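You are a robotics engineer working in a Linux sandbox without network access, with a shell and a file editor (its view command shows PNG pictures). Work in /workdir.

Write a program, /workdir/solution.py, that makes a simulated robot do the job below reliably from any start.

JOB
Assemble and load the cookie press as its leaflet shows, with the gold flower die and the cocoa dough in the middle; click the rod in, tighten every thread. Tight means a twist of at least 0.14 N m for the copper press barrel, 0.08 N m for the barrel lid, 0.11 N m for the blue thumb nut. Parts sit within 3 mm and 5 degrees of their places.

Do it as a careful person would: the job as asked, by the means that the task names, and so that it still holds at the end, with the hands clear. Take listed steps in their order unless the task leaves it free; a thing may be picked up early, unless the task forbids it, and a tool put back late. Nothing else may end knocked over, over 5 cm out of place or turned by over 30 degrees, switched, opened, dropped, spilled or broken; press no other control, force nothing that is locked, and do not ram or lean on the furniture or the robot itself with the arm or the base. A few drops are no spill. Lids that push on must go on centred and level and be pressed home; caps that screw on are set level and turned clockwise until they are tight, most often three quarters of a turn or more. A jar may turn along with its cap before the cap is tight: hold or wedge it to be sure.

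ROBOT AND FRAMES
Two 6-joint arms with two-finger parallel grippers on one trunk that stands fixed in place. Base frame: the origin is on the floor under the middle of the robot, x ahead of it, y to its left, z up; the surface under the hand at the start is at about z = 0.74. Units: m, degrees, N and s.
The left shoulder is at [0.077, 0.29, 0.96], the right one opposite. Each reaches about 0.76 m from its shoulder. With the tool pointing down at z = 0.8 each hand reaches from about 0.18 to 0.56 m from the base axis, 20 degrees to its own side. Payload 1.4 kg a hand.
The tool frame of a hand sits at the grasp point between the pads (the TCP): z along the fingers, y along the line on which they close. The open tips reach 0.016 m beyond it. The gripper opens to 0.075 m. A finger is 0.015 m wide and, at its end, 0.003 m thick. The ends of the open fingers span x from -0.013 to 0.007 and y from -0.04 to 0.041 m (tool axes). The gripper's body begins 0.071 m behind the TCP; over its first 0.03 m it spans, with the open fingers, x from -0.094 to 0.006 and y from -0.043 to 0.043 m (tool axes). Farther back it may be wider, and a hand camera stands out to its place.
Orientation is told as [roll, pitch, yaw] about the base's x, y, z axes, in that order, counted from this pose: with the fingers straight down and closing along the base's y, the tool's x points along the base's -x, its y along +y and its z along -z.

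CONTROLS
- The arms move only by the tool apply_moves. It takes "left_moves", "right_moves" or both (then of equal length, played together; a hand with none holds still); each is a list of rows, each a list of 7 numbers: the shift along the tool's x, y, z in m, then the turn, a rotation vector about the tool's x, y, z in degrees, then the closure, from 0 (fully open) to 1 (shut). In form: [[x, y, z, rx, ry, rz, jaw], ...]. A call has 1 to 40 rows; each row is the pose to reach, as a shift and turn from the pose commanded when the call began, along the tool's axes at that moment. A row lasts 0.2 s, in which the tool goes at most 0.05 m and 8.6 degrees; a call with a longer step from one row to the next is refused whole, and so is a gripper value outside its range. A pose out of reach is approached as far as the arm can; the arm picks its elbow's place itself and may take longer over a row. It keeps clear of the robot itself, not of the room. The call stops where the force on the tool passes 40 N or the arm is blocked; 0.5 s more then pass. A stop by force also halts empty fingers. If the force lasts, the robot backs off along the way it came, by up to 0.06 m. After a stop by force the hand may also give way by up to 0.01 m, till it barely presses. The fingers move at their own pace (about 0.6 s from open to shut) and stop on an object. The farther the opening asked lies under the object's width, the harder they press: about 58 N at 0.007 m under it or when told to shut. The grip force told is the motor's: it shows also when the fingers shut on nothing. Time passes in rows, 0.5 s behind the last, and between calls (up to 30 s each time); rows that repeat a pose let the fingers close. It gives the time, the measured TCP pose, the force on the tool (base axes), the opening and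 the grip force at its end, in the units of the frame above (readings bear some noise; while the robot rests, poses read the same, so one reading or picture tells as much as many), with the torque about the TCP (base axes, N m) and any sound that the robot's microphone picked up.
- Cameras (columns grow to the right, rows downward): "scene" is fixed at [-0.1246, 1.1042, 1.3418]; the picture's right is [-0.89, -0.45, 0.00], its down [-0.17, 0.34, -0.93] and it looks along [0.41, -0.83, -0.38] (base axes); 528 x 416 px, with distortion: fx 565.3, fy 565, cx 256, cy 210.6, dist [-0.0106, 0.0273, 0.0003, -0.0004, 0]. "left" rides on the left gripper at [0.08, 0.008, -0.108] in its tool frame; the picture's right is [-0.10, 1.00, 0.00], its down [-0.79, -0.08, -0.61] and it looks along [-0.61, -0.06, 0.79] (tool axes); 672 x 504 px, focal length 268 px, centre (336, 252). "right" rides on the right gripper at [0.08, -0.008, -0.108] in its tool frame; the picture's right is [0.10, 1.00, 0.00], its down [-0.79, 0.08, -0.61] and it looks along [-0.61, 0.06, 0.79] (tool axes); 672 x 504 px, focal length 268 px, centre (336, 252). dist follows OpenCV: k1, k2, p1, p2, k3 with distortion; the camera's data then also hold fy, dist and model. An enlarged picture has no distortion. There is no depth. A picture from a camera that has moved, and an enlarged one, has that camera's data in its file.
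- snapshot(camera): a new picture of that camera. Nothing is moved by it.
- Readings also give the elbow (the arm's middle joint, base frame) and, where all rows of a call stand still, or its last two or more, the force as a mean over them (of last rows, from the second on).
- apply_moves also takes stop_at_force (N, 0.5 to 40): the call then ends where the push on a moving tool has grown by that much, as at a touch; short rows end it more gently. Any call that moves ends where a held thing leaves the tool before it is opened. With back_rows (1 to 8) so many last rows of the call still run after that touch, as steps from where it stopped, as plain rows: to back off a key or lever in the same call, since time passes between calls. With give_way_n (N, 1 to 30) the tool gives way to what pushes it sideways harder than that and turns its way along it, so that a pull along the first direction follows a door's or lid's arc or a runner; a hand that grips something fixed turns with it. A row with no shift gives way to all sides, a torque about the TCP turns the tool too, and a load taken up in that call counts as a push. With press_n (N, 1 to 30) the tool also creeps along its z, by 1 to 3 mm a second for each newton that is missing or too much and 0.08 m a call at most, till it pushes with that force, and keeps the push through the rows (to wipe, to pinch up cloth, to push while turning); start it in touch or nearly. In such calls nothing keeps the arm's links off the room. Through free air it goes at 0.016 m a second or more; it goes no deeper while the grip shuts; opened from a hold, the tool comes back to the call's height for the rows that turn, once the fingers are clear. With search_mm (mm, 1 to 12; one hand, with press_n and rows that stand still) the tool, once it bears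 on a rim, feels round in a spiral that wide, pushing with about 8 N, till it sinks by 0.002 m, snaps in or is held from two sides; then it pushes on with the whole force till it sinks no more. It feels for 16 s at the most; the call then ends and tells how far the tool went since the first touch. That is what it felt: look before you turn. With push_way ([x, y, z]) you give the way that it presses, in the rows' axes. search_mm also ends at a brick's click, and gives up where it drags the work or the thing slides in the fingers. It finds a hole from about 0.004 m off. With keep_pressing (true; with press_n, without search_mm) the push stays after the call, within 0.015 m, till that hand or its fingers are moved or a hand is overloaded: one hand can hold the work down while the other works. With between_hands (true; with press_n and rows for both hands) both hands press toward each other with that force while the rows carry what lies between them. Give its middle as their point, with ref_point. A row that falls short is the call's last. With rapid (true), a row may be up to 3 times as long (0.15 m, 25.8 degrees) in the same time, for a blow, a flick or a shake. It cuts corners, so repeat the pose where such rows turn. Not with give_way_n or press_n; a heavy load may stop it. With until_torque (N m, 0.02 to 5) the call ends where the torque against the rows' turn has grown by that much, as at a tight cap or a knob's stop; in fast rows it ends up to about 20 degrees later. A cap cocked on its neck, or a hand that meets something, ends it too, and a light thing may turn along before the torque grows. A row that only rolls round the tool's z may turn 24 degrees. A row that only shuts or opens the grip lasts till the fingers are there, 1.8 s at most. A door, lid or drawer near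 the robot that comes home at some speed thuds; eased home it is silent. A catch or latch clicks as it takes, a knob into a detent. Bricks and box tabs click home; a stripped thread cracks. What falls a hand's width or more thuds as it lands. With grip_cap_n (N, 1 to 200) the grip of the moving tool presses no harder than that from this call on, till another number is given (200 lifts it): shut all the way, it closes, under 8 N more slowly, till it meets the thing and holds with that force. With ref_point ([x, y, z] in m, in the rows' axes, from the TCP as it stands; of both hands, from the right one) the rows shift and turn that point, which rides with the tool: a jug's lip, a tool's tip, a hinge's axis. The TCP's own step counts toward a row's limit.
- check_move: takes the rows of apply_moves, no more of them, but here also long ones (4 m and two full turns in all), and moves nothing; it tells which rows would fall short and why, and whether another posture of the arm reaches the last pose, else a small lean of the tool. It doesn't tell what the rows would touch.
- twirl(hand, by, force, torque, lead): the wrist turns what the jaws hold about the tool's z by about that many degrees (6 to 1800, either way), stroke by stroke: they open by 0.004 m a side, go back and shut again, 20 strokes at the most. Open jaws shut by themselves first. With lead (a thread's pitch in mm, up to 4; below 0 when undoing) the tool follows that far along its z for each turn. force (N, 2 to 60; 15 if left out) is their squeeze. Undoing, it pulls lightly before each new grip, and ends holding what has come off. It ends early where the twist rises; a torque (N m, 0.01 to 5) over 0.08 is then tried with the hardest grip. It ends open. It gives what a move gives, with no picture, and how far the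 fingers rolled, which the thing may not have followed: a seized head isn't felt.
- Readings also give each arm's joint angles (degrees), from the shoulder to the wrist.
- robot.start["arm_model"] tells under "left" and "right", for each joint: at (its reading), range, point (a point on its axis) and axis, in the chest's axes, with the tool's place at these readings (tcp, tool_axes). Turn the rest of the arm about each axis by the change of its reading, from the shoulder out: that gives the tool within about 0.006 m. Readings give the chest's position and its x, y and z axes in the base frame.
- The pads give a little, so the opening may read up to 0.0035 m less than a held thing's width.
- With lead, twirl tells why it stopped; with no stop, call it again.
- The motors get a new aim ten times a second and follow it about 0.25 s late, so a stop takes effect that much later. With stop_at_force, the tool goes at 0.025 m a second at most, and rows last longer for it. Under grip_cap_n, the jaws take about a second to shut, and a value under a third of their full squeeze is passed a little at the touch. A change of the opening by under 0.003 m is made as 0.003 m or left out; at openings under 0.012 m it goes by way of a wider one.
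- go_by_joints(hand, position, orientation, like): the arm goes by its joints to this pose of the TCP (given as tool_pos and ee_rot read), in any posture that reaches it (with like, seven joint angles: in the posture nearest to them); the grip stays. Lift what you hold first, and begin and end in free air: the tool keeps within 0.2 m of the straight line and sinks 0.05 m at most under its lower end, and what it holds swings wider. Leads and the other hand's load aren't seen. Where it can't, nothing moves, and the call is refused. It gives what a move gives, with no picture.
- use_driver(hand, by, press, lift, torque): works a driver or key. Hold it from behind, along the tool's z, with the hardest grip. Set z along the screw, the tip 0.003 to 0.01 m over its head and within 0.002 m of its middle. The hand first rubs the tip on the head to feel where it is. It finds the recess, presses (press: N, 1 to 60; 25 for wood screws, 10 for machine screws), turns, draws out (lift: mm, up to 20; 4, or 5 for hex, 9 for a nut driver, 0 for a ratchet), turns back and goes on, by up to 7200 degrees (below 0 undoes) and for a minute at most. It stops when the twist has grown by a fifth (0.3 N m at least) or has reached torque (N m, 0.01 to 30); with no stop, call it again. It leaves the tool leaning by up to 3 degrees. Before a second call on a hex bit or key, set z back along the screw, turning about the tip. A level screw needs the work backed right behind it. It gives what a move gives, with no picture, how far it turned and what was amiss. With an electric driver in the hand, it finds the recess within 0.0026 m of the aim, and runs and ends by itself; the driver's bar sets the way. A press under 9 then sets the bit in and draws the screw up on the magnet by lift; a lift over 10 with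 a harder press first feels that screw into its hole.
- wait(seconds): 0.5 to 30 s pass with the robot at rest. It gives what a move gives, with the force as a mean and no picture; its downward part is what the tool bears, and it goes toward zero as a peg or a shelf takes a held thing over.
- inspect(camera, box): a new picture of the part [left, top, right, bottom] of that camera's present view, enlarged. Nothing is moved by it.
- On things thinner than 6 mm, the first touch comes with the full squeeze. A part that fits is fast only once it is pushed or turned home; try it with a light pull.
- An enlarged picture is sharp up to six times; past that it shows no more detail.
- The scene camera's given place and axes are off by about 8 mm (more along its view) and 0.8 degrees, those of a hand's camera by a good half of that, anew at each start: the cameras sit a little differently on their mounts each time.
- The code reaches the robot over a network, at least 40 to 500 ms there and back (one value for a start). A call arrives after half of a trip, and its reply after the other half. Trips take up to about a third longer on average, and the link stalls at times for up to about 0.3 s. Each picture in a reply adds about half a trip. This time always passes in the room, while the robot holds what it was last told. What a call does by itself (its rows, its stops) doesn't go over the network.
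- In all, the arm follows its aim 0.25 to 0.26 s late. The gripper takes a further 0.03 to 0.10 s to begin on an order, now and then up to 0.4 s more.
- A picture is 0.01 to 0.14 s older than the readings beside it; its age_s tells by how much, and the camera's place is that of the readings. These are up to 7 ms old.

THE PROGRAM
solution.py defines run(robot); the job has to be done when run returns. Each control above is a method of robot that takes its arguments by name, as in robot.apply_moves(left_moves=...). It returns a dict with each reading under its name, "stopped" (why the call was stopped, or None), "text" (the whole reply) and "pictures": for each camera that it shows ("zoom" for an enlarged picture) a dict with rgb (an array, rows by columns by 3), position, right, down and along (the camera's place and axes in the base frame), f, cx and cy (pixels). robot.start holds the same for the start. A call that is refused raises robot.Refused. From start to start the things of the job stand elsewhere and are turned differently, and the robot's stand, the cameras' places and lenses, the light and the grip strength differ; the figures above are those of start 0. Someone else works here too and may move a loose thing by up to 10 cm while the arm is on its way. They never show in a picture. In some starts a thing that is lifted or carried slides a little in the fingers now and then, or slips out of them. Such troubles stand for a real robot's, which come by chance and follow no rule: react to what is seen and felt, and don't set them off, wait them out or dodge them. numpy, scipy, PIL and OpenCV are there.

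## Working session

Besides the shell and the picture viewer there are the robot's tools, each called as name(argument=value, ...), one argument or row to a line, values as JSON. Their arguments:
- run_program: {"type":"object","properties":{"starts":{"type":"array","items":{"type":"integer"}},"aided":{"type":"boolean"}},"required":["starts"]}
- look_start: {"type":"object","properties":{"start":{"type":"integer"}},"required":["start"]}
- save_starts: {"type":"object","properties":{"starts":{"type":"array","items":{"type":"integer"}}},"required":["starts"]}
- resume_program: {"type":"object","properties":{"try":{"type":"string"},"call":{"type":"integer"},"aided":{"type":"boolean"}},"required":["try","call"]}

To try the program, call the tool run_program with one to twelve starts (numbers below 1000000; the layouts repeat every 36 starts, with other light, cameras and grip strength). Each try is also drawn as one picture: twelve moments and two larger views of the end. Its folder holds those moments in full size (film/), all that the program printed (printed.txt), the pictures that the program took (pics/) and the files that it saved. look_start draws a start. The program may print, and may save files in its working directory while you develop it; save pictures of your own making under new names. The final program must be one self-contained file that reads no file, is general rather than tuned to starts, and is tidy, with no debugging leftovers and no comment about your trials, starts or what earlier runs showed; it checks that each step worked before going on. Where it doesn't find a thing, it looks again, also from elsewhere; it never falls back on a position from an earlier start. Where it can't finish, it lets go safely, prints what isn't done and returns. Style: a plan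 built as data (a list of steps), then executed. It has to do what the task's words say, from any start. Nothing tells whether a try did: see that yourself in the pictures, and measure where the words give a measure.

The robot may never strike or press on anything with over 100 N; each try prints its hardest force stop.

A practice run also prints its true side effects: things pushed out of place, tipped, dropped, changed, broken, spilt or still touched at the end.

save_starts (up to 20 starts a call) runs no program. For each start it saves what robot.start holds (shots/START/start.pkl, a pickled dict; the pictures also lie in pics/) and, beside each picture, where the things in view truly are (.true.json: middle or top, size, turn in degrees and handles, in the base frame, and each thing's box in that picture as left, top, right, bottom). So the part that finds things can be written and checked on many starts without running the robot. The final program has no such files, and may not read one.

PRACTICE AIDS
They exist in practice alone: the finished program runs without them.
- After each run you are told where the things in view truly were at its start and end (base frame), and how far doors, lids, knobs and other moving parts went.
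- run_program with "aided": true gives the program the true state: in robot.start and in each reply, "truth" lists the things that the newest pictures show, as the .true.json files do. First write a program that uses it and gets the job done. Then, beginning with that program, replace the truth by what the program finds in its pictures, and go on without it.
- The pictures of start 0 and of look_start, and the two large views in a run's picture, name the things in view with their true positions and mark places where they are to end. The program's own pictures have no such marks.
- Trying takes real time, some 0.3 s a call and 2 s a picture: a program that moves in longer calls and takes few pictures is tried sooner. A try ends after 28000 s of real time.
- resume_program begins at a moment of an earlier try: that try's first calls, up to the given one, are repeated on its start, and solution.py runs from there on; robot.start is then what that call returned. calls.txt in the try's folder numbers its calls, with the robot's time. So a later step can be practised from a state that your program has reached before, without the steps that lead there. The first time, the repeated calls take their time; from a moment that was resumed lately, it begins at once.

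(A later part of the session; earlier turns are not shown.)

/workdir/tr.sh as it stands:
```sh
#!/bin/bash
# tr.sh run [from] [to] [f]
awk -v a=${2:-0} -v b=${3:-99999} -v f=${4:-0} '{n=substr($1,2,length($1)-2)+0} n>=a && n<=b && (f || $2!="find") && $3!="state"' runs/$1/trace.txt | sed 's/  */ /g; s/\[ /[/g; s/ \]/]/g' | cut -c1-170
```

```bash
cd /workdir && ./tr.sh 073_start23 95 160 1; echo; ./tr.sh 073_start28 385 428 1
```

```text
[95] find die sup 0.75 seen 388 shift [0.04 0.01 -0.04] turn [-0.07 -0.04 -0.]
[95] find press sup 0.83 seen 311 shift [0.37 0.14 -0.08] turn [-0. -0.01 0.]
[95] sight die shift [0.36 0.14 -0.08] at [0.75 -0.04 35.82]
[98] lower from 36.1 to 30.1 reached 31.8 off [0.54 -0.32] tilt 0.2 F [1.2 -0.3 0.4]
[99] find die sup 0.78 seen 387 shift [-0.01 -0.01 0.01] turn [-0.17 -1.42 -0.01]
[99] find press sup 0.82 seen 311 shift [0.29 0.1 0.02] turn [-0.02 -0.04 0.]
[99] sight die shift [0.27 0.11 0.02] at [0.93 -0.07 31.75]
[102] find foot sup 0.83 seen 541 shift [-0.36 -0.28 0.41] turn [0.02 -0.01 -0.]
[103] find die sup 0.66 seen 312 shift [-0.15 -0.17 1.48] turn [-0.04 -0. 0.]
[103] in_place die True [-0.16 -0.18 18.48] tilt 0.2
[103] == step 3 insert barrel
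[105] find barrel sup 0.78 seen 528 shift [0.84 -0.24 -0.5] turn [-0.14 0.07 -0.6]
[105] find barrel sup 0.50 seen 545 shift [0.6 0.12 -1.05] turn [0.37 -0.17 -0.52]
[107] find barrel sup 0.80 seen 427 shift [0.43 0.58 -0.46] turn [-0.06 0.03 0.21]
[107] find barrel sup 0.46 seen 491 shift [0.26 1.01 -0.54] turn [0.19 -0.09 0.16]
[111] find barrel sup 0.79 seen 427 shift [0.11 0.34 0.71] turn [-0.07 0.03 0.28]
[111] take barrel left cost 17.9 lean 2 w 47.3 f 55.1 grip err [-0.42 0.08 0.31] [0.16 -0.27 -0.28]
[113] find barrel sup 0.82 seen 404 shift [0.03 -0.04 -0.02] turn [-0. 0.01 -0.06]
[118] lower from 29.7 to 14.7 reached 25.6 off [1.04 -0.3] tilt 88.7 F [-4.5 -0.5 -0.2]
[121] find barrel sup 0.77 seen 527 shift [-1.08 2.12 1.3] turn [-0. 0.01 0.36]
[121] find barrel sup 0.51 seen 560 shift [-1.08 2.22 -0.5] turn [-0.16 0.28 0.36]
[123] find barrel sup 0.93 seen 368 shift [4.07 -1.73 -1.62] turn [0.15 -0.25 -0.12]
[123] find barrel sup 0.41 seen 683 shift [5.45 -0.81 -1.45] turn [-0.08 0.14 -0.04]
[125] find barrel sup 0.78 seen 294 shift [0.07 -0.05 -0.86] turn [0.06 -0.1 0.37]
[125] find barrel sup 0.58 seen 608 shift [0.39 -0.02 0.83] turn [-0.08 0.13 -0.02]
[132] find barrel sup 0.80 seen 294 shift [0.57 0.71 -0.26] turn [-0.06 0.16 0.14]
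[132] take barrel left cost 12.7 lean 48 w 47.0 f 55.3 grip err [-1.98 0.73 -0.15] [0.44 -0.03 0.48]
[134] find barrel sup 0.79 seen 294 shift [-0.01 -0. 0.01] turn [0.02 -0.01 0.]
[135] find foot sup 0.99 seen 158 shift [-1.14 -0.16 1.3] turn [-0.42 0.32 0.]
[137] find barrel sup 0.78 seen 292 shift [0.01 -0.01 -0.03] turn [-0.02 0.01 -0.]
[137] find press sup 0.59 seen 352 shift [0.63 -1.68 -0.75] turn [0. -0. -0.]
[137] sight barrel shift [0.63 -1.69 -0.75] at [1.53 4.13 43.7]
[139] find barrel sup 0.79 seen 294 shift [0.01 0.01 0.01] turn [0.19 -0.13 0.01]
[139] find press sup 0.57 seen 308 shift [-0.06 -0.02 1.37] turn [0. -0. -0.]
[139] sight barrel shift [-0.06 -0.02 1.37] at [0.75 2.03 35.31]
[143] find barrel sup 0.79 seen 294 shift [0.02 0.01 0.] turn [0.11 -0.16 0.02]
[143] find press sup 0.64 seen 308 shift [-0.27 0.57 1.38] turn [0. 0. -0.]
[143] sight barrel shift [-0.27 0.57 1.38] at [1.15 0.83 35.68]
[149] lower from 39.4 to 27.9 reached 32.8 off [2.04 -0.3] tilt 0.3 F [1.1 1.2 -1.1]
[150] find barrel sup 0.78 seen 293 shift [0.21 -0.05 -0.11] turn [0.12 0.12 -0.02]
[150] find press sup 0.50 seen 267 shift [3.11 0.83 1.67] turn [-0.02 -0.01 0.]
[150] sight barrel shift [0. 0. 0.] at [2.44 1.12 29.38]
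[151] find foot sup 0.53 seen 61 shift [5.5 -3.39 -1.94] turn [0.04 -0.08 0.]
[152] find foot sup 0.28 seen 56 shift [3.03 -4.89 0.91] turn [-0.01 -0.05 0.]
[154] find foot sup 0.39 seen 78 shift [-1.2 -0.01 -0.45] turn [-0.02 -0.08 0.]
[154] find foot sup 0.25 seen 205 shift [-0.5 0.02 -0.2] turn [0.2 0.33 0.]
[154] caught False
[156] find barrel sup 0.77 seen 294 shift [-0.01 0.01 0.02] turn [-0.03 0.03 -0.]
[157] find foot sup 0.00 seen 157 shift [1.08 -0.21 0.18] turn [-0. 0. -0.]
[158] find foot sup 0.01 seen 158 shift [-0.98 -2.38 0.05] turn [0. 0. -0.]
[158] !! insert barrel: the foot is not where it was

[385] find rod sup 0.75 seen 143 shift [2.44 -0.66 -4.92] turn [0.52 -0.27 0.11]
[385] find press sup 0.41 seen 135 shift [-0.84 -4.49 0.45] turn [0.01 0. 0.]
[385] sight rod shift [0. 0. 0.] at [19.37 -0.56 142.67]
[394] find rod sup 0.70 seen 139 shift [-0.1 0.01 0.67] turn [-0.81 -2.34 0.02]
[394] find press sup 0.09 seen 415 shift [-1.83 -0.64 -0.16] turn [0. -0. 0.]
[394] sight rod shift [0. 0. 0.] at [-0.49 0.55 139.04]
[397] find rod sup 0.78 seen 135 shift [-0.8 0.31 1.55] turn [-1. -2.33 -0.]
[397] find press sup 0.09 seen 410 shift [-2.37 -0.48 -0.29] turn [0. -0. 0.]
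[397] sight rod shift [0. 0. 0.] at [-0.63 0.44 140.31]
[408] lower from 139.5 to 124.5 reached 124.6 off [2.35 0.12] tilt 0.4 F [0.3 0.2 -0.6]
[409] HEARD heard: thud
[411] find foot sup 0.89 seen 817 shift [4.46 -2.39 -0.29] turn [0.24 0.24 -0.]
[412] find rod sup 0.06 seen 194 shift [-0.33 -0.26 0.2] turn [0.3 0.05 0.]
[413] find rod sup 0.14 seen 218 shift [-8.74 -11.52 -0.45] turn [-0.14 0.07 -0.]
[415] find foot sup 0.85 seen 810 shift [-2.85 0.28 0.44] turn [0.07 0.04 -0.]
[416] find rod sup 0.22 seen 178 shift [-2.05 0.29 -0.73] turn [0.05 0.28 -0.]
[417] find rod sup 0.36 seen 193 shift [-2.25 14.51 -2.08] turn [-0.52 -1.13 0.01]
[419] find foot sup 0.85 seen 827 shift [1.17 1.28 0.87] turn [0.03 -0.08 -0.]
[420] find rod sup 0.20 seen 192 shift [-4.64 0.04 -0.65] turn [-0.11 0.21 -0.]
[421] find rod sup 0.33 seen 185 shift [-10.3 -5.18 0.15] turn [-0.17 0.23 0.01]
[423] find foot sup 0.82 seen 690 shift [-0.86 -1.99 0.4] turn [-0.2 -0. 0.]
[424] find rod sup 0.45 seen 173 shift [5.3 2.62 -0.29] turn [-1.04 0.13 0.01]
[425] find rod sup 0.39 seen 200 shift [5.66 2.24 2.64] turn [-0.32 0.88 0.]
[425] in_place rod False [-4.89 15.83 118.7] tilt 1.5
[425] !! insert rod: the rod is not in its place
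[427] find foot sup 0.86 seen 818 shift [0.6 1.93 0.93] turn [0.09 -0.03 -0.]
[428] find rod sup 0.22 seen 177 shift [-2.24 0.34 -0.87] turn [-0.07 -0.02 0.]
```

```bash
cd /workdir && ls && wc -l src/*.py
```

```text
cal
camfit.py
dims.py
dims2.py
dims3.py
dry.out
dry.py
dry_a.out
dry_b.out
dv.py
errm.py
exp
fing.py
fing2.py
fm.py
lay.py
lg.py
lg2.py
mem.py
mk.py
mont.py
pics
runs
s.out
sa.out
sb.out
shots
solution.py
sq.py
src
src_067
src_072
src_old
start0
sub.py
sv.py
sv2.py
t1.py
t10.py
t11.py
t12.py
t13.py
t14.py
t15.py
t16.py
t17.py
t18.py
t19.py
t2.py
t20.py
t21.py
t22.py
t23.py
t24.py
t25.py
t26.py
t27.py
t28.py
t29.py
t3.py
t30.py
t31.py
t32.py
t33.py
t34.py
t35.py
t36.py
t4.py
t40.py
t41.py
t42.py
t43.py
t44.py
t45.py
t46.py
t47.py
t48.py
t49.py
t5.py
t50.py
t51.py
t52.py
t53.py
t54.py
t55.py
t56.py
t57.py
t6.py
t7.py
t8.py
t9.py
tr.sh
tries.py
v
   297 src/arm.py
   270 src/edges.py
   164 src/eyes.py
   168 src/geom.py
   210 src/hands.py
   462 src/job.py
    94 src/parts.py
   192 src/planner.py
    32 src/shapes.py
   101 src/sight.py
   214 src/world.py
  2204 total
```

```bash
cd /workdir && cat src/hands.py
```

```text
ON_TABLE = np.array([0.004, 0.004, 0.002, 0.004, 0.004, 0.004])
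NEARBY = np.array([0.0015, 0.0015, 0.0015, 0.004, 0.004, 0.004])
UNDER_HAND = np.array([0.0015, 0.0015, 0.0006, 0.001, 0.001, 0.001])
PERCHED = np.array([0.002, 0.002, 0.003, 0.03, 0.03, 0.004])
LEANING = np.array([0.0015, 0.0015, 0.001, 0.015, 0.015, 0.3])
IN_HAND = np.array([0.002, 0.0006, 0.002, 0.012, 0.03, 0.01])
SLIPPED = np.array([0.008, 0.002, 0.008, 0.03, 0.15, 0.03])
PAD = np.array([0, 0, 0.012])


def upright(T, position):
    return pose(position, rot(swing(T[:3, 2], UP)) @ T[:3, :3])


def tilt(T):
    return math.degrees(math.acos(min(T[2, 2], 1)))


class Hands:
    """Looking closely, taking, carrying, setting down and turning."""

    def __init__(self, world):
        self.world = world

    def close_up(self, arm, thing, margin):
        corners = thing.corners(self.world.pose_of(thing))
        return arm.picture(corners + margin * unit(corners - corners.mean(0)))

    def spot(self, arm, thing, spread=ON_TABLE, least=0.4):
        """Measure where a thing stands. A lying barrel is also tried end for end."""
        guesses, fits = [thing.T], []
        if thing.name == "handle" or tilt(thing.T) > 45:
            spread = np.r_[spread[:5], 12 * spread[5]]
        if tilt(thing.T) > 45:
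            guesses.append(turned(thing.T, math.pi * UP, thing.middle()))
        for wider in (1, 2.5):
            picture = self.close_up(arm, thing, 2.5 * wider * spread[0])
            fits += [self.world.find(picture, thing, spread * [wider, wider, 1, 1, 1, 1], guess=guess) for guess in guesses]
            fit = max(filter(None, fits), key=lambda fit: fit.merit, default=None)
            if fit and fit.support > 0.6:
                break
        if fit is None or fit.support < least:
            raise Lost(thing, "where it was")
        if thing.name == "foot":
            # From afar a picture tells the distance less well than the table's height does.
            sight = fit.T[:3, 3] - picture.T[:3, 3]
            fit.T[:3, 3] += (TABLE - fit.T[2, 3]) * sight / sight[2] / (1 + 0.12 / (sight @ sight))
        self.world.move(thing, fit.T)

    def holds(self, arm):
        return abs(arm.width + 0.0015 - PARTS[arm.held.name].width) < 0.006

    def feel(self, arm, margin=0.008):
        """Measure how the held part lies in the fingers; gives the picture. Only that tells whether a brittle one is still there."""
        thing = arm.held
        if not self.holds(arm):
            raise Lost(thing, "in the fingers")
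        picture = self.close_up(arm, thing, margin)
        fit = self.world.find(picture, thing, IN_HAND, arm.tool[:3, :3])
        if fit is None or fit.support < 0.5:
            fits = [fit, self.world.find(picture, thing, SLIPPED, arm.tool[:3, :3], count=8)]
            fit = max(filter(None, fits), key=lambda fit: fit.merit, default=None)
        if fit and fit.support > 0.25 and np.linalg.norm(thing.middle(fit.T) - thing.middle()) < 0.016:
            thing.grip = inv(arm.tool) @ fit.T
        elif PARTS[thing.name].force is None:
            raise Lost(thing, "in the fingers")
        return picture

    def sight(self, arm):
        """Measure the held part and the press under it in one picture. Gives how far the press is from where it was thought."""
        world, foot = self.world, self.world.pressed[0]
        fit = world.find(self.feel(arm, 0.018), world.press(), UNDER_HAND, count=2)
        if fit is None or fit.support < 0.55 or fit.seen < 0.04:
            return np.zeros(3)
        shift = apply(fit.T @ inv(foot.T), arm.held.T[:3, 3]) - arm.held.T[:3, 3]
        world.move(foot, shifted(foot.T, shift))
        return shift

    def approach(self, arm, goal, rise, opening=None):
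        """Go to a pose that much above the goal, with the other hand out of the way."""
        if not self.world.other(arm).anchored:
            self.world.park(self.world.other(arm))
        if opening:
            arm.open_on_the_way(opening)
        self.world.travel(arm, shifted(goal, rise * UP))

    def rise(self, arm, height):
        """Go straight up, or as steeply as the arm's reach allows."""
        inward = unit((arm.base - arm.tool[:3, 3]) * [1, 1, 0])
        goals = np.array([shifted(arm.tool, height * (up * UP + back * inward))
                          for up, back in ((1, 0), (0.8, 0), (1, 0.15), (1, 0.3), (1, -0.3), (1, 0.6), (1, 1), (0.5, 0))])
        arm.slide(goals[np.argmax(np.minimum(arm.chain.solve(goals)[1], 0.015))], speed=0.012)

    def shut(self, arm, thing, force):
        """Close the fingers on a part; gives its pose in the hand."""
        part = PARTS[thing.name]
        if force:
            arm.set_jaw(0, force)
        else:
            arm.pinch(part.width)
        if abs(arm.width + 0.0015 - part.width) > 0.004:
            arm.set_jaw(opening_for(thing))
            raise Lost(thing, "between the fingers")
        grip = inv(arm.tool) @ thing.T
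        return shifted(grip, [0, -apply(grip, apply(inv(grip), PAD) * UP)[1], 0])

    def take(self, thing, move):
        """Take a part and lift it clear."""
        arm, part = move.arm, PARTS[thing.name]
        self.approach(arm, move.start @ move.grasp, part.rise, opening_for(thing))
        planned = inv(thing.T) @ move.start
        for spread in (ON_TABLE, NEARBY):
            before = thing.T
            try:
                self.spot(arm, thing, np.maximum(spread, PERCHED) if self.world.on_press(thing.middle()) else spread)
            except Lost:
                if spread is ON_TABLE:
                    raise
            if gap(before, thing.T)[1] > 25:
                raise Trouble(f"the {thing.name} lies the other way round")
            arm.slide(thing.T @ planned @ move.grasp, within=0.0009, point=PAD)
        thing.T = thing.T @ planned
        thing.grip, arm.held = self.shut(arm, thing, part.force), thing
        self.rise(arm, part.rise)
        self.feel(arm)

    def bring(self, arm, T, within=None):
        """Take the held part straight to a pose."""
        arm.slide(T @ inv(arm.held.grip), within, arm.held.grip[:3, 3])

    def lower(self, arm, start, end, step):
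        """Take the held part down in steps, until it bears on something. Joints that hardly have to move are left alone."""
        thing, forces = arm.held, [arm.force[2]]
        offset = arm.q - arm.line(start @ inv(thing.grip))[-1]
        for share in np.linspace(0, 1, int((start[2, 3] - end[2, 3]) / step + 0.5) + 1)[1:]:
            goal = between(start, end, share)
            q = arm.line(goal @ inv(thing.grip))[-1] + offset
            arm.follow([np.where(np.abs(q - arm.q) > SLACK, q, arm.q)], 0.003, learn=False)
            arm.expect_free()
            height = self.world.pose_of(thing)[2, 3]
            lag, felt = height - goal[2, 3], arm.force[2] - np.median(forces)
            if lag > 0.007 or height < start[2, 3] - 0.002 and (lag > 0.004 or lag + felt / 1000 > 0.0045):
                break
            forces.append(arm.force[2])
        arm.relax()

    def let_go(self, arm, opening):
        thing = arm.held
        self.world.pose_of(thing)
        arm.set_jaw(opening)
        arm.held = thing.grip = None

    def set_down(self, arm, T):
        """Put the held part on the table."""
        thing, part = arm.held, PARTS[arm.held.name]
        self.approach(arm, T @ inv(thing.grip), part.rise)
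        if part.force:
            self.feel(arm)
        self.bring(arm, shifted(T, 0.006 * UP), 0.002)
        self.lower(arm, shifted(T, 0.006 * UP), shifted(T, -0.009 * UP), 0.003)
        self.let_go(arm, part.opening)
        thing.T = pose([*thing.T[:2, 3], T[2, 3]], T[:3, :3])
        self.rise(arm, part.rise)
        self.spot(arm, thing)

    def turn_to(self, arm, thing, yaw):
        """Swing the open hand round a part on the press to a yaw, and shut it there. Gives the part's pose in the hand."""
        grasp, point = THREADS[thing.name].grasp, thing.T[:3, 3]
        outward = azimuth(point - arm.base)
        now = outward + wrap(rpy(arm.tool[:3, :3])[2] - outward, 360)
        if abs(now - yaw) > 5:
            path = spun(pose(point), np.linspace(now, yaw, int(abs(now - yaw) / 3) + 2)[1:]) @ grasp
            arm.follow(arm.chain.solve(path)[0], 0.06, steady=True, rapid=True)
            arm.expect_free()
        self.spot(arm, thing, NEARBY, 0.3)
        thing.T = spun(pose(thing.T[:3, 3]), [yaw])[0]
        arm.slide(thing.T @ grasp, within=0.0012, point=PAD)
        return self.shut(arm, thing, THREADS[thing.name].force)

    def twist(self, arm, thing, grip, angles, push, limit):
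        """Turn a part clockwise to each of the angles, pushing the harder the more it resists.

        Gives the twist if that passed the limit or the press began to shift, else None."""
        start, pitch = thing.T, THREADS[thing.name].pitch

        def path(a, b):
            angles = np.linspace(a, b, int(abs(b - a) / 3) + 2)[1:]
            parts = [shifted(T, -pitch * angle / 360 * UP) for T, angle in zip(spun(start, -angles), angles)]
            return arm.chain.solve(np.array(parts) @ inv(grip))[0]

        gone, twist, ended = 0.0, 0.0, False
        if push:
            arm.follow(path(0, 0), 0.02, steady=True, push=push)
        for angle in angles:
            push = min(push * (1.15 if twist > 0.6 * limit else 1), 26)
            arm.follow(path(gone, angle), 0.03 if push else 0.05, steady=True, push=push, rapid=not push)
            arm.expect_free()
            gone, twist, now = angle, arm.torque[2], arm.tool @ grip
            if twist > limit:
                twist = (twist + arm.rest().torque[2]) / 2
            ended = twist > limit or np.linalg.norm((now - start)[:2, 3]) > 0.005 or tilt(now) > 3
            if ended:
                break
        gone -= wrap(math.degrees(angle_about(UP, start[:3, 0], now[:3, 0])) + gone, 360)
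        if push or ended:
            arm.follow(path(gone, gone), 0.02, steady=True, push=push / 2)
        thing.T, thing.screwed = shifted(start, -pitch * gone / 360 * UP), thing.screwed + gone
        return twist if ended else None
```

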